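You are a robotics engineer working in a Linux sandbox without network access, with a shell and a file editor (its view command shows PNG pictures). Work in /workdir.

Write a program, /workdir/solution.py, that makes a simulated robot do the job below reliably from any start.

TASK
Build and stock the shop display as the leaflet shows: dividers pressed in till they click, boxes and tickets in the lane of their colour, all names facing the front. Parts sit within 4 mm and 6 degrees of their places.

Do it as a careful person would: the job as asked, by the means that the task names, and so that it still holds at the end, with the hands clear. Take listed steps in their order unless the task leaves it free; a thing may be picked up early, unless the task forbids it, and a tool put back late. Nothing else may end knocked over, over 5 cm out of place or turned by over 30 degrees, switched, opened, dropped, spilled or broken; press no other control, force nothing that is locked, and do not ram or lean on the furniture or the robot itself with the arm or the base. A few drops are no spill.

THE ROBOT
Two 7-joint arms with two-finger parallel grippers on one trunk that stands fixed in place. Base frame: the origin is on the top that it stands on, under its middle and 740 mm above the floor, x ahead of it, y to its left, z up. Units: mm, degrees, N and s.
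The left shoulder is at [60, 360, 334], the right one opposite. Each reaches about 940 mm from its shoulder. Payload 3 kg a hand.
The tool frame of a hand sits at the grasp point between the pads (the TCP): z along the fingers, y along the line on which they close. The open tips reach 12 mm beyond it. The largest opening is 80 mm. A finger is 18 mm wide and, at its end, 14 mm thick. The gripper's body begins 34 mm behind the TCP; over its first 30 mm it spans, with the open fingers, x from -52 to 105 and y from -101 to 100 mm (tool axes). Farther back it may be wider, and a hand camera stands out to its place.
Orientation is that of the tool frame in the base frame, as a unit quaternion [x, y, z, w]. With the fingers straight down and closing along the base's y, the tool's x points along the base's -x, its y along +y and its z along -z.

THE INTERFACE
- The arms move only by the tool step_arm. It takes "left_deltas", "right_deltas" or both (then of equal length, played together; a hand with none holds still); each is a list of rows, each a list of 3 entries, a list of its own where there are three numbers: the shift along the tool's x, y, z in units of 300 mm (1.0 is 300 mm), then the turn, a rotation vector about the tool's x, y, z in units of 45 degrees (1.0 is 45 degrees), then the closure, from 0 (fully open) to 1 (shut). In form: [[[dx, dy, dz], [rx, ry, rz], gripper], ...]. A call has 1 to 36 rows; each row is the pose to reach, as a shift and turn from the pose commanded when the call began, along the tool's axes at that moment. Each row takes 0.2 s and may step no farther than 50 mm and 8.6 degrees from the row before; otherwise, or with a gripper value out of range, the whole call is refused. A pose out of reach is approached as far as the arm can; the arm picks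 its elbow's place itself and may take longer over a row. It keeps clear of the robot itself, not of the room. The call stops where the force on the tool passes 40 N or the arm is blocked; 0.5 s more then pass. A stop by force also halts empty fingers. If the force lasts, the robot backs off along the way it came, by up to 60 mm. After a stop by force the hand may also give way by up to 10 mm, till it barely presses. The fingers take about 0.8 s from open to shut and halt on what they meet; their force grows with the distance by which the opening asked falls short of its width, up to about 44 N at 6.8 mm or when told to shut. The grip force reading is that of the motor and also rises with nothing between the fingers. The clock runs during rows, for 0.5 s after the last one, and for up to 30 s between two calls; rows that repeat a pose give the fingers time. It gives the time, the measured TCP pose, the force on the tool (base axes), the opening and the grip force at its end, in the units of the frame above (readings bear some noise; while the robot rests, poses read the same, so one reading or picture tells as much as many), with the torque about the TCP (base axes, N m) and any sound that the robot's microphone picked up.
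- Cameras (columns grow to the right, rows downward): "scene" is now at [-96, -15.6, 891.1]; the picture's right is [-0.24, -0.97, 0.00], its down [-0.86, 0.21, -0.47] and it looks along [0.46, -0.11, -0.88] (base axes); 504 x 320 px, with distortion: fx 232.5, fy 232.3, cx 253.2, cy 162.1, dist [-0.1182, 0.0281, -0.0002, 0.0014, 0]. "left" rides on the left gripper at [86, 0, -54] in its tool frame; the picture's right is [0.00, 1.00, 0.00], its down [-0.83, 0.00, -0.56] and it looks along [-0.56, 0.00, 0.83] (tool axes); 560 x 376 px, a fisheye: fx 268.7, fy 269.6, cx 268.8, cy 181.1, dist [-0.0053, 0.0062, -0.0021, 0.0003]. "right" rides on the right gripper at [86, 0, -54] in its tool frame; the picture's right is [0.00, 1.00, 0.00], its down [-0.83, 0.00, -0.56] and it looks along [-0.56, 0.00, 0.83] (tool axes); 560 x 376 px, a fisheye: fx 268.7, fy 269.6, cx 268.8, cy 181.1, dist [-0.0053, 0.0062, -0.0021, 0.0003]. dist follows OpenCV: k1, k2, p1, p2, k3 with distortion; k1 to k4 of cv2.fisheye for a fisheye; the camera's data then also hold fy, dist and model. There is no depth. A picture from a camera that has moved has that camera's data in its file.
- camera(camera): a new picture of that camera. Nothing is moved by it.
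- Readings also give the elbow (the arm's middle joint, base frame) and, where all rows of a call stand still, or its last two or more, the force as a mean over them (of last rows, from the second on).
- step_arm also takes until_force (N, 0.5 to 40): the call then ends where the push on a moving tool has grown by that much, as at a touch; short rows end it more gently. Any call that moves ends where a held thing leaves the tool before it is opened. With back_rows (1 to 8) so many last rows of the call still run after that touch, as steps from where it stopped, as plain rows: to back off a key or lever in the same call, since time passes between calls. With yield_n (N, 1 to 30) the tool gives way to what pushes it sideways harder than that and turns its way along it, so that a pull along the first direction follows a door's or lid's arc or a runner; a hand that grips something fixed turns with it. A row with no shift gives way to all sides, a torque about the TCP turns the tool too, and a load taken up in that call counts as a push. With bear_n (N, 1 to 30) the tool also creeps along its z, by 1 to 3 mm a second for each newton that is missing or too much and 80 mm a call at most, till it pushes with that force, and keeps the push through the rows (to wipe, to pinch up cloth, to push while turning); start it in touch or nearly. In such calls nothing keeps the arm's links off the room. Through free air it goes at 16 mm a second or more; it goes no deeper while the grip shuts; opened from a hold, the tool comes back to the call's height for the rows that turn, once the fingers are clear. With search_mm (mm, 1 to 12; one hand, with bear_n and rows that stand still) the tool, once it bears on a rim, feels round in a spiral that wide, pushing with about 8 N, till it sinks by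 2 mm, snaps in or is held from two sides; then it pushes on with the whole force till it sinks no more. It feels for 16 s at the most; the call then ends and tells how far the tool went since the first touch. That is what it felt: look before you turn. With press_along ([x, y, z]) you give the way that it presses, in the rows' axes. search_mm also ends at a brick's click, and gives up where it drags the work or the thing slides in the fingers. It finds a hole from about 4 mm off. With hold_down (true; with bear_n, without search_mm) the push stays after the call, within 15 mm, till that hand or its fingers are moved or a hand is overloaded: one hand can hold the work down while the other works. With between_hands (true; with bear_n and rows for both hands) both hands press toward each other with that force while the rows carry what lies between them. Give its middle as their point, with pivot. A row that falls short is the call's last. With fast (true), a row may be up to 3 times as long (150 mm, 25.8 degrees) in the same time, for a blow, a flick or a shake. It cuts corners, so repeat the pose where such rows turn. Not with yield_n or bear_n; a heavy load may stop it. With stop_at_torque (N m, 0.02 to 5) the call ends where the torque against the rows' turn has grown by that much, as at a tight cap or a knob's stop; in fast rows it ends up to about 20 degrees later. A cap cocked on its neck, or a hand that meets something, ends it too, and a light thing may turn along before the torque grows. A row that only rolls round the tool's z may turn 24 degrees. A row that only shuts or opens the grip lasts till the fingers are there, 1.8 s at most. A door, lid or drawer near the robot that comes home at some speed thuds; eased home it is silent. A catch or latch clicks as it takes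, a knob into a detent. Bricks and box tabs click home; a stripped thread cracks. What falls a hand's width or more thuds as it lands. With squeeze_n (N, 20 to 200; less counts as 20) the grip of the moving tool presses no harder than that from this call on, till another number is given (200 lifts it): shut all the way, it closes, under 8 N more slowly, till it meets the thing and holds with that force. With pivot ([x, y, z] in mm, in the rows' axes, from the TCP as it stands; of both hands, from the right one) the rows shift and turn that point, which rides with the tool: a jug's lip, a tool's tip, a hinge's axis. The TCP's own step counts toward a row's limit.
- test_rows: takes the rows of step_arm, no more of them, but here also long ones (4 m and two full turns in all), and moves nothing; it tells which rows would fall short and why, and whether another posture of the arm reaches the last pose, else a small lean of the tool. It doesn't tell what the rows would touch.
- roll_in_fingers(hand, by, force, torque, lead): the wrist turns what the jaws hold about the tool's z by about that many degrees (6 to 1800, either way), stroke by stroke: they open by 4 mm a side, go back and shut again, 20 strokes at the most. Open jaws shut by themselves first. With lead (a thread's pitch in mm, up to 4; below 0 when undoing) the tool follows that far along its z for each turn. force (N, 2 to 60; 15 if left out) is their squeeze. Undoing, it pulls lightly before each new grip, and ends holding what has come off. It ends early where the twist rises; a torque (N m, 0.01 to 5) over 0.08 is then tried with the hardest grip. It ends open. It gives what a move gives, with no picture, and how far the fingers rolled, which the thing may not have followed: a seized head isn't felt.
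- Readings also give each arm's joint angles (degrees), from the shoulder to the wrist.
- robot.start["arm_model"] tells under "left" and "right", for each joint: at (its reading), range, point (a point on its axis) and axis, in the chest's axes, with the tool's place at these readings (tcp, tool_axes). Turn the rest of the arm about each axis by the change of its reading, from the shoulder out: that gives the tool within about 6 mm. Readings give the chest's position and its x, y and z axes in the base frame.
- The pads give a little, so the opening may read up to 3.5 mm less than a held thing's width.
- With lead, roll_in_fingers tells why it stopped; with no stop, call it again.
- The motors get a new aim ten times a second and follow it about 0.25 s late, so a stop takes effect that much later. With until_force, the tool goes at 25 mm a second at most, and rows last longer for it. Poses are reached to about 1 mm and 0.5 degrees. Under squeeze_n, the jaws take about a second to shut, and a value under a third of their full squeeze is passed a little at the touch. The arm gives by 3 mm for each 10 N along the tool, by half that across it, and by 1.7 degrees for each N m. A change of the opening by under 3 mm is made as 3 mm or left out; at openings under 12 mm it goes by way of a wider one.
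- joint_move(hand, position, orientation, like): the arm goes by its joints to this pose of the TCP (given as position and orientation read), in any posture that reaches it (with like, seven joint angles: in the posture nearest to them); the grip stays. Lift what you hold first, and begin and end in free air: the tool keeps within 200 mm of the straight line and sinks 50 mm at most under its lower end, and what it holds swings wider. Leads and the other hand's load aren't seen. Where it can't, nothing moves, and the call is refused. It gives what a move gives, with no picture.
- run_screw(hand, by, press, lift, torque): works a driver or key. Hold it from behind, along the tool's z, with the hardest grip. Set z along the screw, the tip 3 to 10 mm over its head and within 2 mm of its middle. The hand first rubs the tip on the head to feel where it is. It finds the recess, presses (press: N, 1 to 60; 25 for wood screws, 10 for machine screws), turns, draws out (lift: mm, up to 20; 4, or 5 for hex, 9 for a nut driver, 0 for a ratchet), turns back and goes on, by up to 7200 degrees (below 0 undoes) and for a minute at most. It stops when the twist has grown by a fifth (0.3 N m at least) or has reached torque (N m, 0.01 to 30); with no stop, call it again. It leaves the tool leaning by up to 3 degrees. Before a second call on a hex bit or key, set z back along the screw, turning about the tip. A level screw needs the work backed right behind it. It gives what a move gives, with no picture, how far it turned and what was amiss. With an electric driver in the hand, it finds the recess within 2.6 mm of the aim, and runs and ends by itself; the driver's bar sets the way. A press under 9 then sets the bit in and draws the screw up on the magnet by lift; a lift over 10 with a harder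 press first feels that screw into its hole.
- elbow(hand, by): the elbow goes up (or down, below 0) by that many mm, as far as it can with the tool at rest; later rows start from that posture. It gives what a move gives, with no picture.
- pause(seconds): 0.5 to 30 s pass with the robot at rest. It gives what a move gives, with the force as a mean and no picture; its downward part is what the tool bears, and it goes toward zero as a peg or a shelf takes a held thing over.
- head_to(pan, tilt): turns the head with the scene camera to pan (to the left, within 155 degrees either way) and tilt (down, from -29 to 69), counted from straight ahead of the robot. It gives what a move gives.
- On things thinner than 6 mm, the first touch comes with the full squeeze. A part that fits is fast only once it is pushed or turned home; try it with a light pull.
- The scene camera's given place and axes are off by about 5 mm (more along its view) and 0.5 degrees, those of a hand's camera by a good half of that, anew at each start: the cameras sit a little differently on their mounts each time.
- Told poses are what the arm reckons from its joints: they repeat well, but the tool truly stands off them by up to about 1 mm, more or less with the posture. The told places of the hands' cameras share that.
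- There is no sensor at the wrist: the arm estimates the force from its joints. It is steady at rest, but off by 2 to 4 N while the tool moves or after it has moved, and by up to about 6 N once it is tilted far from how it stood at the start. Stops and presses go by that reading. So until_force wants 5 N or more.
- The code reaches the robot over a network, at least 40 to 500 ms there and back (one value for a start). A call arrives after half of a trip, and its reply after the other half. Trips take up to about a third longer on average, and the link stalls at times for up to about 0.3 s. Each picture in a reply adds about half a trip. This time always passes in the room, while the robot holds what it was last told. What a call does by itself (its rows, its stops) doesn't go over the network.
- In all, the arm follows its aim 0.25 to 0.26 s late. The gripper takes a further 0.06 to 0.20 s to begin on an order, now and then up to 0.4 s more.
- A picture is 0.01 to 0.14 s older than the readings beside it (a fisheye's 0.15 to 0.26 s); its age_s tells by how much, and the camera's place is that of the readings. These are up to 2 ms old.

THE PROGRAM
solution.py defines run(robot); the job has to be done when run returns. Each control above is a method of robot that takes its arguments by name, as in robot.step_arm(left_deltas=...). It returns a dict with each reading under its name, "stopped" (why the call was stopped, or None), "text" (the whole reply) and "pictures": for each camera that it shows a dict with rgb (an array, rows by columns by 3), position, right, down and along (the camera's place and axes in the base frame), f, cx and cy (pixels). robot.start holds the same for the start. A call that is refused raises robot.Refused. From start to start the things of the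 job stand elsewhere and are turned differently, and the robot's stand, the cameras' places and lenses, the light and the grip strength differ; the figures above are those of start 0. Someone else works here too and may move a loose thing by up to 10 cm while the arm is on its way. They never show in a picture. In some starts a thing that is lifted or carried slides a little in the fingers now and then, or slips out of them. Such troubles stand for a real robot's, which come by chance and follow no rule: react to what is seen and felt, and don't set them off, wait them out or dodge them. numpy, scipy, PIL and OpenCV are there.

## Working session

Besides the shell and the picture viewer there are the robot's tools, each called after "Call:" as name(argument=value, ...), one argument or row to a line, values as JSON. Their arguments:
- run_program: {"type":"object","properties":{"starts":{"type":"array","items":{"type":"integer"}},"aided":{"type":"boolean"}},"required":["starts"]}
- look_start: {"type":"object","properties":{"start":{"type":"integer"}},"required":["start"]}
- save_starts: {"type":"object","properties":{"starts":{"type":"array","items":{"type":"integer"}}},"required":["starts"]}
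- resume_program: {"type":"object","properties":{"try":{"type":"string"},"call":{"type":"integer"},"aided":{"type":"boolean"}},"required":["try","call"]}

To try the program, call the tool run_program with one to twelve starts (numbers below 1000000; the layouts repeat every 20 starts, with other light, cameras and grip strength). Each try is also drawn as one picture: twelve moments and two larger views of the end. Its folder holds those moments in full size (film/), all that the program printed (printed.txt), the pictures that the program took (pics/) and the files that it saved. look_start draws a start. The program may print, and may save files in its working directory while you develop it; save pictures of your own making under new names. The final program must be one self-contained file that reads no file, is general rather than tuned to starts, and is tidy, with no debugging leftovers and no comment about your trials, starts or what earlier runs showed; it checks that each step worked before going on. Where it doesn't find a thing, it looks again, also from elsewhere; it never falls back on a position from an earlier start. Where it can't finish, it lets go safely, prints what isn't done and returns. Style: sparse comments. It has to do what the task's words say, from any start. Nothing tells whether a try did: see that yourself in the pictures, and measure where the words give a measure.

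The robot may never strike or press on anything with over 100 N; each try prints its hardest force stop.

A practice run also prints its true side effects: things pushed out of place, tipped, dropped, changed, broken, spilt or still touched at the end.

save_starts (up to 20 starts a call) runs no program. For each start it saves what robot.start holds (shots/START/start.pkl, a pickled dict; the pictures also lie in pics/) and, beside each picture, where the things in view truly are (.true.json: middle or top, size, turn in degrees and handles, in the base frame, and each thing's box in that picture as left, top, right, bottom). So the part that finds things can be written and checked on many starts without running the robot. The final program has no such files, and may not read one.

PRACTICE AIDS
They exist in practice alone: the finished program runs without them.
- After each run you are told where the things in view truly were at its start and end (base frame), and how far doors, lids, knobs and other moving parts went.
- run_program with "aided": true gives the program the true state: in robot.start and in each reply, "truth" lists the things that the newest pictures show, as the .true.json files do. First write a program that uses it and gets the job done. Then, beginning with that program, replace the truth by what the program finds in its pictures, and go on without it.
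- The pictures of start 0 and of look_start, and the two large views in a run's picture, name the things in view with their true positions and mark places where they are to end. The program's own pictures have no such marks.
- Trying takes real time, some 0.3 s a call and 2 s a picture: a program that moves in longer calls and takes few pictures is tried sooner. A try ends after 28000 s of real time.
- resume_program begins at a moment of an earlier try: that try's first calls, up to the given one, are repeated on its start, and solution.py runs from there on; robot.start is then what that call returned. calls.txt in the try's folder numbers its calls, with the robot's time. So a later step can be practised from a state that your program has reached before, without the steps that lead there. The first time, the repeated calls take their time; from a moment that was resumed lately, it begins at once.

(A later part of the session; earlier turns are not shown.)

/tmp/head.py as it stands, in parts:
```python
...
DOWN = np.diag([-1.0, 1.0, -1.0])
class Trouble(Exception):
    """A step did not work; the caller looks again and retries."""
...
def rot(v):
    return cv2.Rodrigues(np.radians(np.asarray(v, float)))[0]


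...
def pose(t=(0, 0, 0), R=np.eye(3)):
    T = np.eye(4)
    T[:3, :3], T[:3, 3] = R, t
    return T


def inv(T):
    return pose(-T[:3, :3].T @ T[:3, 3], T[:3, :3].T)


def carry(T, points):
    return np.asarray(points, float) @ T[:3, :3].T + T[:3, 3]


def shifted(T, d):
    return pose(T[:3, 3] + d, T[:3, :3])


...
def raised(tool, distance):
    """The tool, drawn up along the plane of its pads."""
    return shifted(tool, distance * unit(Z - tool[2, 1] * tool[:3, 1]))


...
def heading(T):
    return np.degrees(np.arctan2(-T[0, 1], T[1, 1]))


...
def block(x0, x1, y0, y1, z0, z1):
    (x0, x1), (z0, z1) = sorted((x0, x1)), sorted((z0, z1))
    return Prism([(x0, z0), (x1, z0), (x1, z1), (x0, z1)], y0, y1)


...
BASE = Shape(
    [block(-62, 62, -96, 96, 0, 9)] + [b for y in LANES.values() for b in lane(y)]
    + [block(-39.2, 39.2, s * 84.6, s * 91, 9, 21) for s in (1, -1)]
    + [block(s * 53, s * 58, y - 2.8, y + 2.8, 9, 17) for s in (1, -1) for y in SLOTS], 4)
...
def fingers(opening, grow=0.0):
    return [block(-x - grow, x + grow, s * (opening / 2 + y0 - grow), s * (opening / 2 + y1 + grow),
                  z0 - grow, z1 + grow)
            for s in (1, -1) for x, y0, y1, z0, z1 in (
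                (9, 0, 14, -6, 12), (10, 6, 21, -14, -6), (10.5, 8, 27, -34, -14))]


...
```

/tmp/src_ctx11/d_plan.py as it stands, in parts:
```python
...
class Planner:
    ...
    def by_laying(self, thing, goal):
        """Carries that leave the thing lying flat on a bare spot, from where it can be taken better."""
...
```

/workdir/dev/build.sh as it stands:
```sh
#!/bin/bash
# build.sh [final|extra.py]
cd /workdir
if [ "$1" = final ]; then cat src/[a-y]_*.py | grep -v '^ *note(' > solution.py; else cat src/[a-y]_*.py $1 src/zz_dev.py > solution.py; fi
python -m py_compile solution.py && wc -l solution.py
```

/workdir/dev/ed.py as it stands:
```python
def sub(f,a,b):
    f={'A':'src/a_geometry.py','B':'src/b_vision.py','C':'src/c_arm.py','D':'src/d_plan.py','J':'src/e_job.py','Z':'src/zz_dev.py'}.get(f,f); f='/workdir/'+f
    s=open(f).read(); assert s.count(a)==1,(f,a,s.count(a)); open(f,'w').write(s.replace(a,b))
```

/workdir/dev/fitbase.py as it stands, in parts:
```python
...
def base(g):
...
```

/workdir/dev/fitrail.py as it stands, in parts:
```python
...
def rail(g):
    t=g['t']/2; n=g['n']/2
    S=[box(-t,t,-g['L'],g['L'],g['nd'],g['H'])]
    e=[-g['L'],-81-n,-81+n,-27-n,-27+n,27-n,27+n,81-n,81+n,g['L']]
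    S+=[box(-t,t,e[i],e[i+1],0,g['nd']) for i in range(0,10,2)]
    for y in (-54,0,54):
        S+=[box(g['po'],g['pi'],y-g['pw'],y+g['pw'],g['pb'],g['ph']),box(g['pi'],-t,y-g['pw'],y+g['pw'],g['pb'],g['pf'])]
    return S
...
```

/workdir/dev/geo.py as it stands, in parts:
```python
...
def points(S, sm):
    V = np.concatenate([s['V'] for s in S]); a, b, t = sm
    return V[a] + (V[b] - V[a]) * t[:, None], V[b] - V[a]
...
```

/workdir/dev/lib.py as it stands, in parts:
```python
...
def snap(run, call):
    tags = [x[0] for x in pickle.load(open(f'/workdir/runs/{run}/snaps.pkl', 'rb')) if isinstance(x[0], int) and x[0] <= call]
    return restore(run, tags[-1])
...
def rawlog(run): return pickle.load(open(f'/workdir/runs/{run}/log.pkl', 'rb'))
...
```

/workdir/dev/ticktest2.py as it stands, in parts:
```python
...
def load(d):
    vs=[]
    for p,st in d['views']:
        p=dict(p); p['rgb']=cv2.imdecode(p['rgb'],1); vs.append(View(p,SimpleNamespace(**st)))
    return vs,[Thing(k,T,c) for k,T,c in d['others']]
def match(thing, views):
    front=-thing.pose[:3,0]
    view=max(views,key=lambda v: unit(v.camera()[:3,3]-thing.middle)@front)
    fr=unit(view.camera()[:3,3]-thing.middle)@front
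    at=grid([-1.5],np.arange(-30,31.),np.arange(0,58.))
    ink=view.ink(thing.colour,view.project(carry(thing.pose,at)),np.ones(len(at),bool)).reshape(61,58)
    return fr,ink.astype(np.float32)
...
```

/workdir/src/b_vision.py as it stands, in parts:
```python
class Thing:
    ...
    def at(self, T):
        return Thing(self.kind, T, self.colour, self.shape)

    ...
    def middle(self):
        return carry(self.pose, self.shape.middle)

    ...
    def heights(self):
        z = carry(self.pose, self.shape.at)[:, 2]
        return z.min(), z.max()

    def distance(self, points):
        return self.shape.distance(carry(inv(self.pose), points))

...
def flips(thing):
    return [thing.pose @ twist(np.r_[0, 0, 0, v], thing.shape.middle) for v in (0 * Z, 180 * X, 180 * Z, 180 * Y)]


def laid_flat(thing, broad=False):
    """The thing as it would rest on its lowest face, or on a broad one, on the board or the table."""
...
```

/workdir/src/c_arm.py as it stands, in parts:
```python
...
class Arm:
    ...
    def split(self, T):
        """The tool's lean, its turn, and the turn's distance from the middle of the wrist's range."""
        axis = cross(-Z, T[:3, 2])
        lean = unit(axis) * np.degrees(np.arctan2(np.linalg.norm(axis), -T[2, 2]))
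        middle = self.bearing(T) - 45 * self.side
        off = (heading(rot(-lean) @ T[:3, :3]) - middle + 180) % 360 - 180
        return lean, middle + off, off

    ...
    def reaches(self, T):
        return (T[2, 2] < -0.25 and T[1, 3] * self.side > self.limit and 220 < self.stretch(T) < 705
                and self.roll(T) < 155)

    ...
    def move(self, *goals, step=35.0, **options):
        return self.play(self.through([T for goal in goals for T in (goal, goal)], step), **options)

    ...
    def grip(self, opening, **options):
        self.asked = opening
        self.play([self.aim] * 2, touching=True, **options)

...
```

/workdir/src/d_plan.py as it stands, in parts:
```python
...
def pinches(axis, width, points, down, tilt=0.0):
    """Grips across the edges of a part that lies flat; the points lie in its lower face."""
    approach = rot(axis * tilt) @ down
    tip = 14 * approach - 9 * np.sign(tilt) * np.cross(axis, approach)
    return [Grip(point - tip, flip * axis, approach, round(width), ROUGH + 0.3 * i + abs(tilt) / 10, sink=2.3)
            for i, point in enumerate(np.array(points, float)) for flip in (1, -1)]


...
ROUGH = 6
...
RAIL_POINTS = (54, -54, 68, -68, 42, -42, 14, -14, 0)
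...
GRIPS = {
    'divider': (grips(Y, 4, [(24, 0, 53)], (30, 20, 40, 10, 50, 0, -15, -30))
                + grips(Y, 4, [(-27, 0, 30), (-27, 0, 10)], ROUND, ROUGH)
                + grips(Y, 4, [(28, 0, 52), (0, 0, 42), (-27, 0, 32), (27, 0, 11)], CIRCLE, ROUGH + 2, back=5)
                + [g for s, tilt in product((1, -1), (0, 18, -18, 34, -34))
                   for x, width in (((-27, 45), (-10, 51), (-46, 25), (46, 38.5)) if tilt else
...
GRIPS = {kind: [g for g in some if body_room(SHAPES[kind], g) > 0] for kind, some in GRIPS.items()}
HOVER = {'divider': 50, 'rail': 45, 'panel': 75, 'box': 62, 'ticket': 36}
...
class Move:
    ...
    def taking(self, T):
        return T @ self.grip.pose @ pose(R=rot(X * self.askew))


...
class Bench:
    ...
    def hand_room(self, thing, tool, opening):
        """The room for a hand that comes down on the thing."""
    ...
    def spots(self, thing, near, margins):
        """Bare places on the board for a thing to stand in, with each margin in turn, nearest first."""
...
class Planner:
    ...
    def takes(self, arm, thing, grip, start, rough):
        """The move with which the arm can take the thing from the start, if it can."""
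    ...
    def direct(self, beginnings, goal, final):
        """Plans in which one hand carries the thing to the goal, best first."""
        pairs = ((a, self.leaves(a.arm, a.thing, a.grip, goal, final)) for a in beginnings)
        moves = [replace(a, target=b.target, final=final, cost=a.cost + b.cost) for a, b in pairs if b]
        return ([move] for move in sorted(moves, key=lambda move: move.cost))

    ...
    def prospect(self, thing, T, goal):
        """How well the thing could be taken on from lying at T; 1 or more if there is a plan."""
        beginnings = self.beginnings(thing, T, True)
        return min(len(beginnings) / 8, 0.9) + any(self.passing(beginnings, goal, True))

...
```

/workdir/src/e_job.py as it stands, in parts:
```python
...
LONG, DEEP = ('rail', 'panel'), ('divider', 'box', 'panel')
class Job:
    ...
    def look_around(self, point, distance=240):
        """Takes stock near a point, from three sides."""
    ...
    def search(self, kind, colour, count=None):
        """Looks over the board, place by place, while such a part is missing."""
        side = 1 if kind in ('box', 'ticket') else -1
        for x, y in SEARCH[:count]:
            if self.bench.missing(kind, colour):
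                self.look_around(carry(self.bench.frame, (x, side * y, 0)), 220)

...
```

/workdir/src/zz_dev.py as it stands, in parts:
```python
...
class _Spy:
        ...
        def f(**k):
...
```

```bash
cd /workdir; python - <<'E'
import sys; sys.path.insert(0,'dev')
from lib import *
L=rawlog('055_start261')
def tr(i,name): return [(t['centre'],t['yaw'],t['tilt']) for t in L[i][2].get('truth',[]) if name in t['name']]
for i in list(range(179,200))+list(range(289,298))+list(range(398,408)):
    n,k,r=L[i]
    if 'left_position' in r: print(i,n[:4],r['left_position'],r['left_orientation'],r['left_contact_force'],tr(i,'rail'))
print(tr(180,'divider'))
E
awk '{n=substr($1,2,length($1)-2)+0; if(n>=176&&n<=420)print}' runs/055_start261/notes.txt | grep "^\S* \(hold\|held\)" | cut -c1-130 | sed -n '1,10p;19,24p;37,44p'
```

```text
179 step [260.7, 19.4, 99.2] [0.706, 0.708, -0.001, 0.0] [-0.4, -0.3, 1.6] [([257.0, 10.0, 79.0], -90.0, 0)]
181 step [261.3, 22.9, 102.3] [0.708, 0.706, 0.01, -0.016] [-1.0, 0.3, 1.4] [([258.0, 15.0, 82.0], -90.0, 2)]
182 step [261.3, 22.6, 89.3] [0.708, 0.706, 0.009, -0.015] [-0.2, 2.2, 1.3] [([258.0, 14.0, 69.0], -90.0, 2)]
183 step [261.4, 22.8, 82.1] [0.707, 0.706, 0.008, -0.017] [-1.9, 1.2, 1.4] [([258.0, 14.0, 62.0], -90.0, 2)]
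184 step [261.1, 22.4, 81.6] [0.708, 0.706, 0.011, -0.014] [0.1, 0.9, 1.3] [([258.0, 14.0, 62.0], -90.0, 1)]
185 step [261.5, 22.9, 100.0] [0.708, 0.706, 0.011, -0.014] [1.4, -0.5, -0.5] [([258.0, 14.0, 80.0], -90.0, 1)]
187 step [262.5, 22.9, 102.3] [0.708, 0.706, 0.0, -0.002] [0.5, 0.8, -1.3] [([259.0, 14.0, 83.0], -90.0, 1)]
188 step [261.1, 22.6, 80.8] [0.707, 0.707, 0.0, -0.004] [2.0, 0.7, 1.2] [([258.0, 14.0, 61.0], -90.0, 1)]
189 step [261.0, 22.6, 80.8] [0.708, 0.706, 0.0, -0.004] [0.9, 0.2, 1.6] [([258.0, 14.0, 61.0], -90.0, 1)]
190 step [261.5, 23.1, 100.1] [0.708, 0.706, 0.001, -0.003] [0.2, -0.2, -0.3] [([258.0, 14.0, 80.0], -90.0, 1)]
192 step [261.3, 23.9, 101.3] [0.708, 0.706, -0.006, -0.003] [0.9, -0.1, -1.7] [([258.0, 15.0, 82.0], -90.0, 1)]
193 step [261.4, 24.9, 81.2] [0.706, 0.708, -0.008, -0.002] [-0.7, 0.3, -0.9] [([258.0, 16.0, 61.0], -90.0, 2)]
194 step [261.3, 23.5, 80.9] [0.706, 0.708, -0.008, -0.002] [-1.0, -0.3, -0.1] [([258.0, 15.0, 61.0], -90.0, 2)]
195 step [261.2, 24.4, 99.8] [0.706, 0.708, -0.008, -0.002] [-1.7, -0.7, -0.5] [([257.0, 15.0, 80.0], -90.0, 1)]
197 step [262.2, 24.6, 101.9] [0.706, 0.708, -0.014, 0.005] [-1.4, -0.2, -0.8] [([259.0, 15.0, 82.0], -90.0, 2)]
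198 step [261.2, 24.7, 80.9] [0.707, 0.708, -0.01, 0.005] [0.0, -0.8, 1.1] [([258.0, 16.0, 61.0], -90.0, 1)]
199 step [261.2, 24.5, 80.7] [0.707, 0.708, -0.01, 0.005] [-0.3, -0.8, 1.6] [([258.0, 15.0, 61.0], -90.0, 1)]
290 step [261.9, 21.9, 100.8] [0.706, 0.708, 0.002, -0.009] [-0.7, 1.7, -0.1] [([258.0, 14.0, 82.0], -90.0, 1)]
291 step [261.5, 22.0, 80.0] [0.706, 0.708, 0.001, -0.009] [-0.9, 1.4, 0.5] [([258.0, 14.0, 61.0], -90.0, 1)]
292 step [261.3, 21.9, 79.9] [0.706, 0.708, 0.003, -0.007] [-0.8, 1.4, 0.0] [([258.0, 14.0, 61.0], -90.0, 1)]
293 step [261.6, 22.3, 98.9] [0.706, 0.708, 0.004, -0.008] [0.5, 0.1, 1.0] [([258.0, 14.0, 80.0], -90.0, 1)]
295 step [261.5, 22.5, 100.8] [0.706, 0.708, 0.001, -0.004] [0.3, 0.1, 1.0] [([258.0, 14.0, 82.0], -90.0, 1)]
296 step [261.2, 22.2, 79.7] [0.706, 0.708, -0.002, -0.002] [-1.5, 0.3, 2.6] [([258.0, 14.0, 61.0], -90.0, 1)]
297 step [261.2, 22.2, 79.7] [0.706, 0.708, -0.002, -0.002] [-1.1, -0.5, 1.4] [([258.0, 14.0, 61.0], -90.0, 1)]
399 step [261.6, 18.6, 99.6] [0.699, 0.703, 0.085, -0.096] [-1.5, 2.9, 0.8] [([258.0, 11.0, 81.0], -90.0, 1)]
400 step [261.2, 18.3, 74.9] [0.7, 0.702, 0.088, -0.093] [-2.4, 1.8, 1.8] [([258.0, 11.0, 56.0], -90.0, 1)]
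401 step [261.1, 17.3, 53.9] [0.701, 0.702, 0.088, -0.094] [-2.9, 2.8, 3.1] [([258.0, 10.0, 35.0], -90.0, 1)]
402 step [261.1, 17.3, 53.9] [0.701, 0.702, 0.088, -0.094] [-1.4, 2.8, 1.8] [([257.0, 10.0, 35.0], -90.0, 0)]
403 step [261.6, 17.6, 109.3] [0.701, 0.702, 0.088, -0.094] [-1.3, 1.3, 0.0] [([257.0, 10.0, 35.0], -90.0, 0)]
406 step [275.6, -11.4, 320.5] [0.69, 0.724, -0.001, -0.001] [-0.7, 1.6, 0.9] [([257.0, 10.0, 35.0], -90.0, 0)]
407 join [400.3, 622.4, 320.2] [0.066, 0.998, -0.003, -0.001] [-1.3, -0.5, -0.4] [([257.0, 10.0, 35.0], -90.0, 0)]
[([302.0, 91.0, 51.0], -90.0, 0), ([302.0, 37.0, 51.0], -90.0, 0), ([303.0, -17.0, 51.0], -89.0, 0), ([303.0, -71.0, 51.0], -90.0, 0)]
[180] held rail <err [ 0.2 -0.3  0.1] yaw 0 tilt 0>
[180] hold rail ([0.3, -2.8, -0.0], [-2.0, -0.0, -0.0], 0.68, 43) ([0.3, -2.8, -0.0], [-2.0, -0.0, -0.0], 0.68, 43)
[186] held rail <err [ 0.1 -2.8 -0.6] yaw -0 tilt 1>
[186] hold rail ([0.1, -0.1, -0.5], [1.0, -0.0, 0.0], 0.62, 31) ([-0.4, 0.6, -25.0], [-1.0, 0.0, -0.0], 0.44, 7)
[191] held rail <err [ 0.3 -3.3 -0.6] yaw -0 tilt 1>
[191] hold rail ([-0.0, -0.4, -0.1], [1.0, -0.0, 0.0], 0.62, 39) ([-0.5, 0.7, -24.5], [0.0, 0.0, 0.0], 0.38, 0)
[196] held rail <err [ 0.8 -3.8 -0.8] yaw 0 tilt 1>
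[196] hold rail ([0.0, -0.1, -0.4], [1.0, -0.0, -0.0], 0.63, 31) ([-0.1, 0.9, -24.7], [0.0, 0.0, 0.0], 0.35, -10)
[201] held rail <err [ 0.3 -4.9 -0.8] yaw -0 tilt 1>
[201] hold rail ([-0.0, -0.2, 0.0], [1.0, 0.0, -0.0], 0.64, 37) ([-0.4, 1.5, -24.6], [1.0, 0.0, -0.0], 0.41, -9)
[289] held rail <err [-0.7 -1.  -0.6] yaw 0 tilt 0>
[289] hold rail ([0.6, -2.8, 0.3], [-1.0, -0.0, -0.0], 0.67, 35) ([0.6, -2.8, 0.3], [-1.0, -0.0, -0.0], 0.67, 35)
[294] held rail <err [ 0.6 -3.  -0.4] yaw 0 tilt 1>
[294] hold rail ([-0.1, 0.2, -0.5], [1.0, -0.0, -0.0], 0.64, 27) ([-0.3, -1.7, -24.2], [-2.0, 0.0, 0.0], 0.42, 2)
[299] held rail <err [ 0.2 -3.1 -0.7] yaw -0 tilt 1>
[299] hold rail ([0.0, -0.4, -0.7], [1.0, -0.0, -0.0], 0.65, 41) ([-0.3, 0.9, -24.9], [1.0, -0.0, -0.0], 0.38, 0)
[398] held rail <err [-0.6 -2.1 -0.2] yaw 0 tilt 0>
[398] hold rail ([0.5, 1.6, 0.2], [0.0, -0.0, -0.0], 0.74, 44) ([0.5, 1.6, 0.2], [0.0, -0.0, -0.0], 0.74, 44)
```

```bash
cd /workdir; cat dev/longstats.py; python dev/longstats.py 04 05 2>&1 | tail -90 | cut -c1-170
```

```text
import re,glob,sys
for kind in ('panel','rail'):
    print(kind)
    for d in sorted(sum([glob.glob(f'/workdir/runs/{p}*/notes.txt') for p in sys.argv[1:]],[])):
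        out=[]; cur=None; final=False
        for l in open(d):
            if m:=re.match(r'\[\d+\] held '+kind+r' <err \[(.*)\] yaw (\S+) tilt (\d+)',l): e=[float(x) for x in m[1].split()]; cur=[e,None,None,None]
            elif cur and (m:=re.match(r'\[\d+\] hold '+kind+r' \(\[(.*?)\], \[(.*?)\], (\S+),',l)): cur[1]=[float(x) for x in m[1].split(',')]
            elif cur and (m:=re.match(r'\[\d+\] base \[(.*?)\]',l)): cur[2]=[float(x) for x in m[1].split()]; out.append(cur)
            elif cur and (m:=re.match(r'\[\d+\] lower '+kind+r' \S+ (\S+)',l)): cur[3]=float(m[1])
            elif 'STEP' in l: cur=None
        if 1<len(out)<12: print(' ',d.split('/')[-2],' | '.join(f'e({c[0][0]:.1f},{c[0][1]:.1f}) f({c[1][0]:.1f},{c[1][1]:.1f}) b({c[2][0]:.1f},{c[2][1]:.1f}) {c[3]}' for c in out[:5]),len(out))
panel
  040_start184 e(0.2,0.5) f(0.5,-0.2) b(0.0,0.8) 15.2 | e(0.4,0.1) f(-0.2,0.5) b(-0.4,-0.2) 1.4 2
  040_start194 e(-0.3,-1.9) f(-0.4,0.3) b(0.2,0.5) 14.3 | e(-0.4,-0.4) f(-0.4,-0.6) b(-0.2,0.4) 15.0 | e(-0.8,-0.9) f(0.1,0.1) b(-0.1,0.3) 15.0 | e(-0.8,-1.4) f(0.1,0.1) 
  041_start182 e(0.3,-0.9) f(0.4,0.2) b(0.2,1.1) 14.5 | e(0.2,-0.6) f(-0.2,-0.4) b(-0.1,0.8) 2.1 2
  043_start223 e(0.4,-1.3) f(-0.0,-0.2) b(-0.1,0.5) 17.1 | e(-0.1,-1.9) f(0.1,0.1) b(0.3,-0.6) 3.7 2
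  043_start227 e(0.4,-0.7) f(-0.3,0.3) b(-0.3,0.5) 14.9 | e(0.2,0.2) f(0.3,0.0) b(-0.3,-1.0) 1.1 2
  045_start238 e(0.1,-0.1) f(-1.7,-0.8) b(0.3,-0.0) 26.5 | e(-1.4,0.3) f(0.2,-0.6) b(-0.5,-0.3) 26.7 | e(-1.5,-0.0) f(-0.1,-0.9) b(-0.5,0.1) 26.6 | e(-1.9,-0.2) f(-0.0,-1
  045_start239 e(0.1,-0.7) f(-0.0,-0.2) b(-0.7,-0.3) 15.6 | e(-0.6,-1.6) f(0.0,0.0) b(-0.8,-0.5) 1.3 2
  049_start243 e(0.3,-0.2) f(-0.6,-1.4) b(-1.2,0.7) 15.7 | e(-0.1,-1.3) f(-0.4,-0.9) b(-1.2,0.3) 15.7 | e(-1.4,-2.1) f(0.1,0.3) b(-1.2,0.4) 16.1 | e(-0.7,-0.9) f(0.0,-0.3
rail
  040_start185 e(-0.9,0.0) f(-0.1,-0.2) b(0.4,0.4) 12.5 | e(-1.1,-0.4) f(-0.2,0.8) b(0.3,0.3) -1.4 2
  041_start181 e(-0.4,0.5) f(0.0,-1.1) b(0.2,0.5) 13.0 | e(-0.6,-0.9) f(-0.1,0.5) b(0.0,0.5) 12.5 | e(-0.3,-0.3) f(0.2,-0.4) b(0.2,0.5) 1.7 3
  041_start210 e(-0.4,-0.8) f(-0.6,-1.0) b(-0.3,-0.7) 12.2 | e(-1.0,-1.6) f(-0.6,-0.1) b(-0.5,-0.6) 24.2 | e(-1.6,-2.5) f(-0.1,-0.1) b(-0.4,-0.6) 1.6 3
  043_start226 e(-0.3,2.4) f(-0.6,-1.8) b(-0.7,-0.6) 31.9 | e(-0.9,0.9) f(-0.1,-0.7) b(-0.9,-0.8) -1.4 2
  043_start228 e(0.4,0.2) f(-0.5,-1.3) b(-0.2,-0.8) 12.1 | e(-0.5,-1.6) f(0.0,0.1) b(-0.1,-0.7) 12.9 | e(-0.8,-1.6) f(-0.1,0.0) b(-0.2,-0.8) -1.5 3
  044_start233 e(-0.1,-1.1) f(-0.4,-0.3) b(-0.3,-0.3) 12.4 | e(0.3,-1.0) f(-0.2,-0.5) b(-0.2,-0.6) 13.5 | e(-0.3,-1.1) f(-0.4,-0.0) b(-0.2,-0.4) 19.5 | e(-0.4,-1.3) f(-0.
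  045_start235 e(-0.2,-1.2) f(0.7,1.6) b(-0.2,-0.5) 12.2 | e(1.1,0.3) f(0.1,0.2) b(-0.1,-0.7) -0.6 2
  045_start240 e(-0.1,0.2) f(-0.5,1.8) b(0.1,-0.7) 14.2 | e(0.3,1.5) f(-0.1,1.1) b(0.2,-0.6) 32.4 | e(0.3,2.2) f(0.1,0.1) b(0.4,-0.6) 12.7 | e(-0.3,1.7) f(-0.1,1.7) b(0.2
  050_start247 e(0.3,1.9) f(0.9,-1.3) b(-0.0,-0.3) 18.5 | e(1.3,0.3) f(-0.4,-0.8) b(-0.1,-0.0) 2.8 2
  054_start255 e(0.0,0.9) f(-0.2,-0.2) b(-0.5,-0.3) 20.7 | e(-0.9,0.1) f(0.1,0.6) b(-0.4,-0.1) -1.8 2
```

```bash
cd /workdir; cat > /tmp/ls2.py <<'E'
import re,glob,sys,numpy as np
for kind in ('panel','rail'):
    rows=[]
    for d in sorted(sum([glob.glob(f'/workdir/runs/{p}*/notes.txt') for p in sys.argv[1:]],[])):
        first=False; cur=None
        for l in open(d):
            if ' grasp '+kind in l: first=True
            if first and (m:=re.match(r'\[\d+\] held '+kind+r' <err \[(.*)\] yaw (\S+) tilt (\d+)',l)): cur=[float(x) for x in m[1].split()]+[float(m[3])]
            elif first and cur and (m:=re.match(r'\[\d+\] hold '+kind+r' \(\[(.*?)\], \[(.*?)\], (\S+),',l)): cur+= [float(x) for x in m[1].split(',')]+[float(m[2].split(',')[0]),float(m[3])]
            elif first and cur and len(cur)>4 and ' base ' in l: rows.append(cur); first=False; cur=None
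            elif 'lower' in l: first=False; cur=None
    r=np.array(rows); e=r[:,:3]; f=r[:,4:7]*(r[:,8:9]>0.5)
    print(kind,len(r))
    for g in (0,0.3,0.5,0.7,1): print(' gain',g,'rms',np.sqrt(((e+g*f)**2).mean(0)).round(2),'mean',(e+g*f).mean(0).round(2),'>1.5 y',(abs(e+g*f)[:,1]>1.5).sum())
    print(r[(abs(e[:,1])>1.7)|(abs(f[:,1])>1.7)|(abs(e[:,2])>2)|(r[:,3]>1)].round(1))
E
python /tmp/ls2.py 03 04 05
```

```text
panel 85
 gain 0 rms [0.4  2.07 1.06] mean [ 0.06 -0.66  0.34] >1.5 y 9
 gain 0.3 rms [0.42 1.99 1.04] mean [-0.04 -0.63  0.42] >1.5 y 8
 gain 0.5 rms [0.5  1.95 1.04] mean [-0.11 -0.61  0.47] >1.5 y 7
 gain 0.7 rms [0.6  1.92 1.06] mean [-0.17 -0.59  0.52] >1.5 y 7
 gain 1 rms [0.79 1.9  1.12] mean [-0.27 -0.56  0.6 ] >1.5 y 8
[[  0.4  -0.6   2.2   0.   -0.7  -0.1  -0.   -0.    0.9]
 [  0.3 -10.    1.9   0.    0.    1.6  -0.5   1.    0.6]
 [  0.2  -4.3   1.9   0.   -0.    2.7  -0.6   0.    0.9]
 [ -0.3  -0.9  -0.5   0.   -0.9   1.9  -0.9   0.    0.9]
 [  0.1   3.2  -0.4   1.   -2.6   0.8   0.1   0.    0.5]
 [  0.2 -13.2  -0.5   0.   -2.1   0.8   0.3   1.    0.6]
 [  0.3  -2.2  -0.2   0.   -1.9  -0.4  -0.1  -0.    0.9]
 [ -0.5  -1.3   0.5   0.    0.7  -1.9  -0.6  -1.    0.9]
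 [ -0.6  -1.8  -0.6   1.   -0.2   1.    0.5   1.    0.9]
 [ -0.3  -1.9   0.8   0.   -0.4   0.3  -0.1   0.    0.9]
 [  0.4   0.    2.2   0.   -0.8  -0.7  -1.7  -0.    0.9]
 [  0.4  -1.3   2.6   0.   -0.   -0.2   0.7   0.    0.9]
 [ -0.1  -1.8  -0.3   1.    0.1   1.1   0.    2.    0.9]
 [  0.2   0.1  -2.2   0.   -0.5  -0.    0.3  -0.    0.9]
 [  0.1   0.3   2.7   0.    0.2  -0.2  -0.4  -0.    0.9]]
rail 85
 gain 0 rms [2.16 1.04 1.6 ] mean [-0.78  0.01 -0.  ] >1.5 y 12
 gain 0.3 rms [2.2  0.98 1.63] mean [-0.82  0.01 -0.16] >1.5 y 14
 gain 0.5 rms [2.24 1.01 1.66] mean [-0.85  0.01 -0.26] >1.5 y 12
 gain 0.7 rms [2.27 1.08 1.72] mean [-0.87  0.02 -0.37] >1.5 y 15
 gain 1 rms [2.33 1.26 1.82] mean [-0.91  0.02 -0.52] >1.5 y 19
[[ 0.2  0.9 -1.2  1.  -0.1 -1.8 -1.3 -1.   0.7]
 [-7.   2.6  2.1  1.  -0.6 -1.3  0.6 -1.   0.6]
 [-0.3 -1.9 -0.9  0.   0.1  1.6 -0.   0.   0.7]
 [-0.4 -1.   0.2  0.   0.3 -2.2 -0.7  0.   0.8]
 [ 0.4  2.  -0.9  0.  -0.4 -1.6 -0.4  0.   0.7]
 [-0.1  1.5  9.8  3.  -0.5 -0.3 -0.  -2.   0.6]
 [-0.5  0.3  6.   1.   0.2  2.4 -0.4  3.   0.5]
 [-0.1 -2.   0.1  0.  -0.5  0.2 -1.3  1.   0.7]
 [-7.3  0.3 -0.5  0.  -0.4 -2.1  0.  -1.   0.6]
 [-7.4  2.  -0.6  0.  -0.6  0.1  0.3  0.   0.6]
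 [-0.3  2.4  0.   0.  -0.6 -1.8 -1.3  0.   0.7]
 [-1.2  1.6 -4.2  2.  -0.1  0.4 -0.3  1.   0.8]
 [-0.1  0.2  0.2  0.  -0.5  1.8 -0.5  2.   0.8]
 [-0.   0.1  0.5  0.  -0.3  2.1 -0.1  1.   0.8]
 [ 0.3  1.9 -0.3  1.   0.9 -1.3 -1.3 -1.   0.8]
 [-0.   0.   3.1  2.  -1.1  0.1 -0.3  1.   0.7]
 [-0.3 -2.   0.5  0.   0.1  1.4 -1.3  1.   0.7]
 [-0.3  0.4 -0.1  1.   0.5  2.1 -0.5 -0.   0.7]
 [ 0.2 -0.3  0.1  0.   0.3 -2.8 -0.  -2.   0.7]
 [-0.7 -1.  -0.6  0.   0.6 -2.8  0.3 -1.   0.7]
 [-0.6 -2.1 -0.2  0.   0.5  1.6  0.2  0.   0.7]
 [-0.6 -2.3  0.2  0.   0.2  1.4 -0.7 -1.   0.8]]
```

```bash
cd /workdir; for f in $(grep -a -l -E "held panel <err \[ *\S+ +-(1[03]|4)\.[0-9] " runs/0[345]*/notes.txt); do echo $f; grep -a -E "^\S+ (held|hold|lower|grasp) panel|TROUBLE.*panel|confirm panel" $f | cut -c1-110 | head -24; done
```

```text
runs/033_start80/notes.txt
[3007] grasp panel right 4 4.0 [ 2.8 -1.3 -3.9] <err [ 0.1 -0.5  1.6] yaw -0 tilt 5>
[3011] held panel <err [ 0.4 -0.6  2.2] yaw -0 tilt 0>
[3011] hold panel ([-0.7, -0.1, -0.0], [-0.0, -0.0, -0.0], 0.87, 38) ([-0.8, -0.1, -0.5], [-0.0, -0.0, -0.0], 
[3013] lower panel True 39.1 [ 3.7  0.2 -1.8] 
[3014] lower panel True 38.7 [ 6.1 -0.1 -4.5] 
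[3016] held panel <err [-0.5 -0.9  2.1] yaw -0 tilt 0>
[3016] hold panel ([0.1, 0.2, -0.5], [0.0, -0.0, 0.0], 0.88, 37) ([0.1, 0.1, -0.9], [-0.0, -0.0, 0.0], 0.89, 3
[3018] lower panel True 38.9 [ 5.7 -0.2 -3.3] 
[3019] lower panel True 39.0 [ 3.9  0.4 -5. ] 
[3021] held panel <err [-0.4 -0.2  1.3] yaw -1 tilt 1>
[3021] hold panel ([0.2, -0.2, -0.2], [0.0, 0.0, 0.0], 0.82, 33) ([0.2, -0.2, -0.4], [0.0, 0.0, 0.0], 0.83, 33
[3023] lower panel True 38.6 [ 4.  -1.1 -1.7] 
[3024] lower panel True 38.5 [ 3.2 -1.4 -2.2] 
[3026] held panel <err [ 0.1 -1.   1.8] yaw 0 tilt 1>
[3026] hold panel ([0.0, 0.3, -0.2], [-0.0, -0.0, -0.0], 0.86, 36) ([0.0, 0.3, -0.3], [-0.0, -0.0, -0.0], 0.86
[3028] lower panel True 38.1 [ 5.9 -0.8 -3.8] 
[3029] lower panel True 37.2 [ 5.8 -0.6 -3.9] 
[3031] held panel <err [-0.  -0.1  1.3] yaw 0 tilt 1>
[3031] hold panel ([0.0, -0.3, -0.2], [-0.0, -0.0, -0.0], 0.87, 36) ([0.1, -0.3, -0.4], [-0.0, -0.0, -0.0], 0.
[3033] lower panel True 38.0 [ 4.7 -1.2 -2.1] 
[3034] lower panel True 37.7 [ 7.  -0.2 -6.2] 
[3036] held panel <err [-0.4 -1.   0.5] yaw 0 tilt 0>
[3036] hold panel ([-0.3, 0.4, 0.1], [-0.0, -0.0, -0.0], 0.87, 35) ([-0.3, 0.4, 0.1], [-0.0, -0.0, -0.0], 0.87
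[3038] lower panel True 37.0 [ 4.2 -2.4 -5. ] 
runs/033_start87/notes.txt
[148] grasp panel right 4 4.0 [ 2.5  0.8 -0.1] <err [-1.4  0.8 -0.2] yaw -0 tilt 4>
[394] grasp panel right 4 4.2 [6.4 2.1 1.2] <err [-4.8  0.5 -0.2] yaw 0 tilt 5>
[398] held panel <err [ 0.1  0.7 -0.1] yaw -0 tilt 0>
[398] hold panel ([-0.6, -0.5, -0.1], [-0.0, -0.0, -0.0], 0.92, 39) ([-2.1, -0.6, -3.0], [-0.0, 1.0, -0.0], 0.
[400] lower panel True 23.6 [ 1.   0.9 -0.2] 
[401] lower panel True 23.6 [0.8 0.3 0.1] 
[403] held panel <err [-2.5  0.  -2.6] yaw -0 tilt 1>
[403] hold panel ([-0.2, 0.2, 1.3], [0.0, 0.0, 0.0], 0.92, 87) ([-0.3, 0.2, 3.1], [0.0, 0.0, 0.0], 0.92, 88)
[405] lower panel True 24.7 [0.6 0.3 0.9] 
[406] lower panel True 24.7 [0.2 0.7 1.4] 
[408] held panel <err [-2.1  0.8 -1.1] yaw -0 tilt 1>
[408] hold panel ([0.1, -0.2, 1.2], [-0.0, -0.0, 0.0], 0.94, 90) ([0.3, -0.2, -5.3], [-0.0, 0.0, 0.0], 0.91, 6
[410] lower panel True 25.8 [ 0.7 -0.5  2.3] 
[411] lower panel True 25.8 [-0.6 -0.1  2.3] 
[413] held panel <err [-2.4  0.6 -0.7] yaw -1 tilt 1>
[413] hold panel ([0.1, -0.5, 0.4], [-0.0, 0.0, -0.0], 0.91, 38) ([-0.0, -3.1, -3.2], [-2.0, 0.0, -0.0], 0.8, 
[415] lower panel True 40.5 [ 0.3 -1.1 -1.2] 
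[416] lower panel True 38.6 [ 0.2 -1.  -0.7] 
[418] held panel <err [-1.7 -1.  -3.6] yaw -0 tilt 1>
[418] hold panel ([-0.2, 0.5, 1.6], [0.0, 0.0, 0.0], 0.93, 92) ([-0.3, 0.6, 2.9], [0.0, 0.0, 0.0], 0.93, 92)
[420] lower panel True 25.5 [-0.5  1.7  0.5] 
[421] lower panel True 25.4 [-0.5  1.8 -0.4] 
[423] held panel <err [-2.6  0.8 -1.5] yaw -1 tilt 1>
[423] hold panel ([-0.1, -0.4, 0.8], [-0.0, -0.0, -0.0], 0.9, 89) ([-0.2, -0.3, 1.2], [-0.0, -0.0, -0.0], 0.91
```

```bash
cd /workdir; grep -a -n "TROUBLE" runs/055_start265/notes.txt | cut -c1-150; n=$(grep -a "STEP ('ticket', 'purple'" runs/055_start265/notes.txt | head -1 | sed 's/\[\([0-9]*\)\].*/\1/'); awk -v a=$n '{n=substr($1,2,length($1)-2)+0; if(n>=a)print}' runs/055_start265/notes.txt | grep -v "TEST\|press\| base \| hold \|confirm" | sed 's/array(//g; s/\.,/,/g; s/\.\])/]/g; s/  */ /g' | cut -c1-210 | head -70
```

```text
158:[456] TROUBLE stopped in row 11 (right hand): the held thing left the tool
193:[530] TROUBLE the purple ticket does not go in
203:[578] TROUBLE no hand can get at it
[475] stock [('purple ticket', [203, 300, 29], 0, 0.8, 0.83)]
[475] STEP ('ticket', 'purple', (-45.7, -54.0, 13)) 1
[486] plan [('purple ticket', 'right', [0.0, 0.0, 34.0], 40, [204.0, 140.0, 9.0])] 20
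[489] pick purple ticket right [ 0. 0. 34.] -0.0 [ 0. 60. -0.] moved [0.31 1.01 0.02] [-0.01 0.01 -0.12] 0.92 56 <err [0.4 0.8 0.6] yaw -0 tilt 0>
[492] grasp purple ticket right 40 39.5 [-0.4 -2.7 0.1] <err [ 0.4 -0.2 0.6] yaw -0 tilt 0>
[499] held purple ticket <err [-0.8 0.3 0.8] yaw -0 tilt 0>
[501] lower ticket True 13.8 [ 1.3 -0.3 2.6] 
[502] lower ticket True 13.5 [ 0.1 -0.8 3.5] 
[504] held purple ticket <err [-1. 0.1 1.3] yaw -0 tilt 0>
[506] lower ticket True 15.0 [1. 1.1 2.7] 
[508] held purple ticket <err [-0.7 0.3 1.2] yaw 0 tilt 0>
[510] lower ticket True 13.1 [1. 0.2 2.7] 
[511] lower ticket True 13.1 [0.9 0.9 1.5] 
[513] held purple ticket <err [-0.4 -0.2 1. ] yaw -0 tilt 1>
[515] lower ticket True 15.2 [-0.1 -0.9 3.2] 
[517] held purple ticket <err [-0.2 0.3 1.2] yaw 0 tilt 0>
[519] lower ticket True 12.9 [-0.5 0.4 1. ] 
[520] lower ticket True 12.9 [0.6 0.1 0.8] 
[522] held purple ticket <err [-0.9 -0.4 0.5] yaw -0 tilt 0>
[524] lower ticket True 15.8 [ 1.1 -0.2 2.8] 
[526] held purple ticket <err [-1. -0.1 0.6] yaw -0 tilt 0>
[528] lower ticket True 12.9 [1.3 0.2 0.3] 
[529] lower ticket True 12.9 [ 1.3 -0.6 0.8] 
[530] TROUBLE the purple ticket does not go in
[538] held purple ticket <err [ 0.7 -0.1 0.6] yaw 0 tilt 0>
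[540] lower ticket True 0.2 [ 0.4 -2.6 1.7] 
[552] track [ 0.05 0.31 -0. ] [ 0. -0. 0.05] 0.671879007111137 324.1899659290283
[569] stock [('purple ticket', [203, 301, 29], 0, 0.8, 0.83), ('teal ticket', [194, 166, 28], -26, 0.59, 0.4)]
[569] STEP ('ticket', 'purple', (-45.7, -54.0, 13)) 2
[578] front purple ticket 0.8293532521670123 0.8471111589426511 0.7211064555040262 [ 0.01 -0.01 0.21] <err [ 0.6 -0.6 0.4] yaw 0 tilt 0>
[578] TROUBLE no hand can get at it
[595] stock [('purple ticket', [204, 300, 28], 0, 0.8, 0.85), ('teal ticket', [194, 166, 28], -26, 0.59, 0.4)]
[595] STEP ('ticket', 'teal', (-45.7, 54.0, 13)) 3
[611] front teal ticket 0.39741619872861256 0.6691652152080367 0.7278600229792804 [-0.13 -0.01 11.6 ] <err [ 0.5 -0.3 0.3] yaw -179 tilt 90>
[621] plan [('teal ticket', 'right', [0.0, -17.0, 12.0], 3, [388.0, 132.0, 257.0]), ('teal ticket', 'left', [-5.0, 0.0, 44.0], 40, [258.0, 15.0, 29.0])] 17
[624] pick teal ticket right [ 0. -16.69 12.26] 0.0 [ -22. -14. -112.] moved [-0.26 0.65 -0.06] [-0.01 -0.06 -0.56] 0.88 86 <err [0.3 0.4 0.2] yaw 173 tilt 90>
[627] grasp teal ticket right 3 2.6 [ 0.4 -1.3 -0.3] <err [0.3 0.4 0.2] yaw -161 tilt 90>
[636] pass teal ticket left [-5.17 0. 43.88] [ 1.79 -0.29 -0.13] [-0.05 -1.1 0.64] 0.86 82 <err [ 1.5 -0.8 0.5] yaw 1 tilt 57> <err [-0.3 -0.6 0.7] yaw 2 tilt 57>
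[639] grasp teal ticket left 40 39.4 [-1.4 0.4 -0.2] <err [ 1.5 0.2 -0.5] yaw 1 tilt 57>
[646] held teal ticket <err [ 1.1 -0.3 -0.6] yaw -0 tilt 1>
[650] lower ticket False 0.1 [ 0.7 1.3 -0.2] 
[663] pocket teal left (0, -1, -1) <err [0.9 0. 0.6] yaw -0 tilt 0>
[663] STEP ('ticket', 'purple', (-45.7, -54.0, 13)) 3
[672] plan [('purple ticket', 'right', [0.0, 0.0, 34.0], 40, [204.0, 140.0, 9.0])] 12
[675] pick purple ticket right [ 0. 0. 34.] -0.0 [-0. 52. 0.] moved [-0.13 1.13 -0.03] [-0.01 -0.04 0.07] 0.89 40 <err [0.4 0.6 0.4] yaw 0 tilt 0>
[678] grasp purple ticket right 40 39.5 [-1.2 -1.4 0.9] <err [ 0.4 -0.4 0.4] yaw 0 tilt 0>
[683] held purple ticket <err [-0.9 -0.4 0.2] yaw -0 tilt 0>
[685] lower ticket True 10.0 [-1.3 0.3 1.4] 
[686] lower ticket True 10.3 [ 0.2 0.2 -0.5] 
[688] held purple ticket <err [-0.4 -0.2 0.2] yaw -0 tilt 0>
[690] lower ticket True 0.7 [ 0.5 -0.2 0.6] 
[692] STEP ('ticket', 'purple', (-45.7, -54.0, 13)) 4
[699] plan [('purple ticket', 'left', [-6.0, 0.0, 43.0], 40, [258.0, -93.0, 29.0])] 14
[702] pick purple ticket left [-5.6 0. 43.28] -0.0 [-0. 20. -0.] moved [-0.38 -0.04 0.02] [ 0. -0.01 -0.2 ] 0.91 52 <err [ 0.9 -0.6 0. ] yaw -0 tilt 0>
[705] grasp purple ticket left 40 39.1 [-0.1 -0.7 -1.2] <err [ 0.9 -0.6 0. ] yaw -0 tilt 0>
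[710] held purple ticket <err [-0.5 0.2 -0.4] yaw 0 tilt 0>
[714] lower ticket False -0.3 [-0.4 1.7 -0.2] 
[725] pocket purple left (0, -1, -1) <err [0.8 0. 0.8] yaw -0 tilt 2>
[734] inspect
[738] pocket orange left (0, -1, -1) <err [0.8 0. 0.7] yaw -0 tilt 1>
[741] pocket teal left (0, -1, -1) <err [0.9 0. 0.6] yaw -0 tilt 1>
[744] pocket purple left (0, -1, -1) <err [0.8 0. 0.8] yaw -0 tilt 2>
```

```bash
cd /workdir; cp -r src /tmp/src_055; cat > /tmp/e1.py <<'E'
import sys; sys.path.insert(0,'dev')
from ed import sub
sub('D', '''             + pinches(Z, 34, [(2, y, 17) for y in RAIL_POINTS], X)
''', '''             + [g for slope in (0, 10, -10) for g in pinches(
                 rot(slope * Y) @ Z, 34, [(2 + abs(slope) / 10, y, 17) for y in RAIL_POINTS], rot(slope * Y) @ X)]
''')
sub('D', '''    def takes(self, arm, thing, grip, start, rough):''', '''    def takes(self, arm, thing, grip, start, rough, margin):''')
sub('D', '''if room > 1.5 and (not (askew''', '''if room > margin and (not (askew''')
sub('D', '''        fitting = (grip.cost < ROUGH and not blind if final else not grip.sink) and self.doubts[arm, grip] < 2
        if fitting and arm.reaches(tool) and arm.reaches(raised(tool, HOVER[thing.kind])):
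            room = self.bench.hand_room(thing, tool, grip.width + 10)
            if room > (0.8 if final else 3):
''', '''        fitting = grip.cost < ROUGH and not blind if final else not (grip.sink and thing.at(goal).upright)
        if (fitting and self.doubts[arm, grip] < 2 and arm.reaches(tool)
                and arm.reaches(raised(tool, HOVER[thing.kind]))):
            room = self.bench.hand_room(thing, tool, grip.width + 10)
            if room > (0.8 if final or grip.sink else 3):
''')
sub('D', '''    def beginnings(self, thing, start, rough):
        moves = (self.takes(arm, thing, grip, start, rough) for arm in self.arms for grip in GRIPS[thing.kind]
''', '''    def beginnings(self, thing, start, rough, margin=1.5):
        moves = (self.takes(arm, thing, grip, start, rough, margin) for arm in self.arms for grip in GRIPS[thing.kind]
''')
sub('D', '''    def by_sweeping(self, thing, goal):''', '''    def by_laying(self, thing, goal):
        """Plans that pinch a thing up from a tight place and lay it down in the open."""
        beginnings = [move for move in self.beginnings(thing, thing.pose, True, -0.5) if move.grip.sink]
        rest = centred(laid_flat(thing, True))
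        for spot in islice(self.bench.spots(thing, thing.middle, (45, 25)), 200 if beginnings else 0):
            if np.linalg.norm((spot[:3, 3] - thing.middle)[:2]) > 50:
                plans = list(islice(self.direct(beginnings, spot @ rest, False), 2))
                if plans and self.prospect(thing, spot @ rest, goal) >= 1:
                    yield from plans

    def by_sweeping(self, thing, goal):''')
sub('D', '''(0, 25, -25, 38), turns''', '''(0, 12, -12, 25, -25, 38), turns''')
sub('D', '''        for thing in fallen:
            yield from islice(self.by_sweeping(thing, goal), 30)''', '''        for thing, way in product(fallen, (self.by_laying, self.by_sweeping)):
            yield from islice(way(thing, goal), 30)''')
sub('B', '''def printed(kind, points):''', '''def centred(thing):
    """The thing's pose, moved so that it rests on the origin."""
    return shifted(thing.pose, -np.r_[thing.middle[:2], thing.heights[0]])


def printed(kind, points):''')
sub('J', '''        rest = laid_flat(thing.at(pose(R=DOWN) @ inv(arm.hold) if arm.origin is None else arm.origin))
        stance = shifted(rest.pose, -rest.middle * (1, 1, 0) - Z * rest.heights[0])
''', '''        stance = centred(laid_flat(thing.at(pose(R=DOWN) @ inv(arm.hold) if arm.origin is None else arm.origin)))
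''')
sub('J', '''            thing.handled = False
        return plan[-1].final''', '''            thing.handled = not thing.upright
        return plan[-1].final''')
sub('J', '''        if seen.plain > 0.2:
            rail.plain''', '''        if seen.plain > max(rail.plain / 2, 0.2):
            rail.plain''')
sub('J', '''            if np.linalg.norm((arm.tool - tool)[:3, 3]) < 2.5:
                break
        else:
            raise Trouble(f'the fingers met something beside the {thing}')
''', '''            short = np.linalg.norm((arm.tool - tool)[:3, 3])
            if short < 2.5:
                break
        if short > 2.5 + 2 * grip.sink:
            raise Trouble(f'the fingers met something beside the {thing}')
''')
sub('J', '''        thing.handled = True
        self.bench.touched.add((thing.kind, thing.colour))
        for goal in''', '''        thing.handled, thing.studied = True, False
        self.bench.touched.add((thing.kind, thing.colour))
        for goal in''')
sub('J', '''        """Measures how a long load sits in the fingers, and whether one that stopped short had only slid down."""''',
 '''        """Checks the load. Of one that stopped short, it measures how it sits in the fingers."""''')
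sub('J', '''        elif load.kind in LONG and seen.quality > 0.5 or load.kind == 'box' and short and seen.quality > 0.7:
''', '''        elif short and (load.kind in LONG and seen.quality > 0.5 or load.kind == 'box' and seen.quality > 0.7):
''')
sub('J', '''ACROSS = [(0, 0), (0, 0), (-0.8, 0), (0.8, 0), (-1.6, 0), (1.6, 0), (0, 1.5), (0, -1.5)]''',
 '''ACROSS = [(0, 0), (0, 0), (-0.8, 0), (0.8, 0), (0, 2), (0, -2), (-1.6, 0), (1.6, 0), (0, 4), (0, -4)]''')
sub('J', '''failures[step] >= 7 or tries[step] > 14''', '''failures[step] >= 12 or tries[step] > 24''')
sub('J', '''                failures[step] += 1 if plan else 2''', '''                failures[step] += 1 if plan else 3''')
sub('J', '''                    self.look_around(suspects[0].middle)
''', '''                    self.look_around(suspects[0].middle)
                    self.search(kind, colour, 4)
''')
E
python /tmp/e1.py && dev/build.sh; cat > /tmp/w2.py <<'E'
import sys; sys.path.insert(0,'dev')
from lib import *
def show(P,t,goal,way):
    t0=time.time(); p=next(way(t,goal),None)
    print(' ',way.__name__,p and [(m.arm.name,m.grip.pose[:3,3].round(),m.target[:3,3].round(),carry(m.target,t.shape.middle).round()) for m in p],round(time.time()-t0))
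for call in (518,565):
    job=snap('055_start263',call); b=job.bench; P=job.planner
    t=[t for t in job.bench.things if t.kind=='ticket' and t.colour=='teal'][0]
    goal=b.base.pose@pose((-45.7,54,13))
    for T in flips(t)[:2]:
        t.pose=T; print(call,t.middle); show(P,t,goal,P.by_laying); show(P,t,goal,P.by_sweeping)
job=snap('055_start264',330); b=job.bench; P=job.planner
t=[t for t in job.bench.things if t.kind=='rail'][0]
print(t.pose); t0=time.time(); p=next(P.plans([t],b.base.pose@pose((-42,0,9)))); print([(m.arm.name,m.grip.pose.round(2),m.taking(m.start).round(2)) for m in p][:1],time.time()-t0)
E
python /tmp/w2.py
```

```text
2184 solution.py
518 [209.38 -37.81  10.16]
  by_laying [('left', array([12.,  0., 19.]), array([278.,  79.,  11.]), array([279.,  60.,  11.]))] 5
  by_sweeping None 129
518 [209.38 -37.81  10.16]
  by_laying [('left', array([12.,  0., 19.]), array([262.,  99.,  11.]), array([279.,  90.,  11.]))] 9
  by_sweeping None 115
565 [216.05 -54.02  10.06]
  by_laying [('left', array([12., 10., 19.]), array([270.,  73.,  11.]), array([279.,  90.,  11.]))] 9
  by_sweeping None 109
565 [216.05 -54.02  10.06]
  by_laying [('left', array([ 12., -10.,  19.]), array([288., 107.,  11.]), array([279.,  90.,  11.]))] 9
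  by_sweeping None 110
[[   0.18   -0.01    0.98  354.36]
 [  -0.      1.      0.01 -266.28]
 [  -0.98   -0.      0.18   10.38]
 [   0.      0.      0.      1.  ]]
[('right', array([[  0.  ,  -0.17,   0.98, -10.79],
       [ -1.  ,  -0.  ,   0.  , -68.  ],
       [  0.  ,  -0.98,  -0.17,  19.43],
       [  0.  ,   0.  ,   0.  ,   1.  ]]), array([[   0.01,   -1.  ,    0.01,  372.1 ],
       [  -1.  ,   -0.01,   -0.  , -334.1 ],
       [   0.  ,   -0.01,   -1.  ,   24.69],
       [   0.  ,    0.  ,    0.  ,    1.  ]]))] 23.383633136749268
```

```bash
cd /workdir; python - <<'E'
import sys; sys.path.insert(0,'dev')
from ed import sub
sub('A','block(-140, 140, -400, 400, -9, -1)','block(-140, 140, -400, 400, -9, -2)')
sub('D','room = min(25, points[:, 2].min() + 1)','room = min(25, points[:, 2].min() + 2)')
E
dev/build.sh; cat > /tmp/w3.py <<'E'
import sys; sys.path.insert(0,'dev')
from lib import *
job=snap('055_start263',518); b=job.bench; P=job.planner
t=[t for t in job.bench.things if t.kind=='ticket' and t.colour=='teal'][0]
goal=b.base.pose@pose((-45.7,54,13))
rng=np.random.default_rng(int(sys.argv[1])); n=0
while n<14:
    x,y=rng.uniform(-125,40),rng.uniform(-130,190)
    T=b.frame@pose((x,y,0),rot(Z*rng.uniform(0,360)))@centred(laid_flat(t.at(pose(R=rot(Y*rng.choice([90,-90])))),True))
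    t.pose=T
    r=b.room(t.shape,shifted(T,3*Z),[t])
    if r<0.5 or t.at(T).distance(carry(b.base.pose,BASE.at)).min()>25: continue
    n+=1; t0=time.time()
    p=next(P.by_laying(t,goal),None); s='lay' if p else None
    if not p:
        p=next(P.by_sweeping(t,goal),None)
        if p:
            after=laid_flat(t.at(p[0].target),True).pose
            s=f'sweep {(p[0].target-p[0].start)[:2,3].round()} -> {len([m for m in P.beginnings(t,after,True,-0.5)])}'
    print(round(x),round(y),round(heading(T)),s,round(time.time()-t0),flush=True)
E
(timeout 550 python /tmp/w3.py 1 > /tmp/w3a.txt &) ; timeout 550 python /tmp/w3.py 2 > /tmp/w3b.txt; sleep 5; cat /tmp/w3a.txt /tmp/w3b.txt
```

```text
2184 solution.py
-91 -46 -90 lay 13
-115 75 -53 lay 11
16 146 -45 lay 7
-80 -128 -128 None 49
-6 137 101 lay 7
-20 128 -13 lay 12
-100 24 -38 sweep [-10.  24.] -> 8 98
27 135 -41 lay 6
-84 116 76 lay 10
-96 -3 2 lay 11
-82 114 -109 lay 10
-107 -65 102 lay 14
3 123 -87 lay 6
-116 -42 -123 lay 10
-100 8 -119 lay 8
-107 -97 73 lay 23
-13 142 -128 lay 6
-53 156 -139 lay 6
-97 -72 -143 sweep [ 0. 51.] -> 2 76
-88 90 -160 lay 12
-107 -112 -7 lay 5
-101 -63 158 lay 5
-93 46 104 lay 11
-91 -47 167 lay 5
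-100 36 -116 lay 10
-107 -67 24 lay 11
34 -126 -76 sweep [24. 10.] -> 0 63
```

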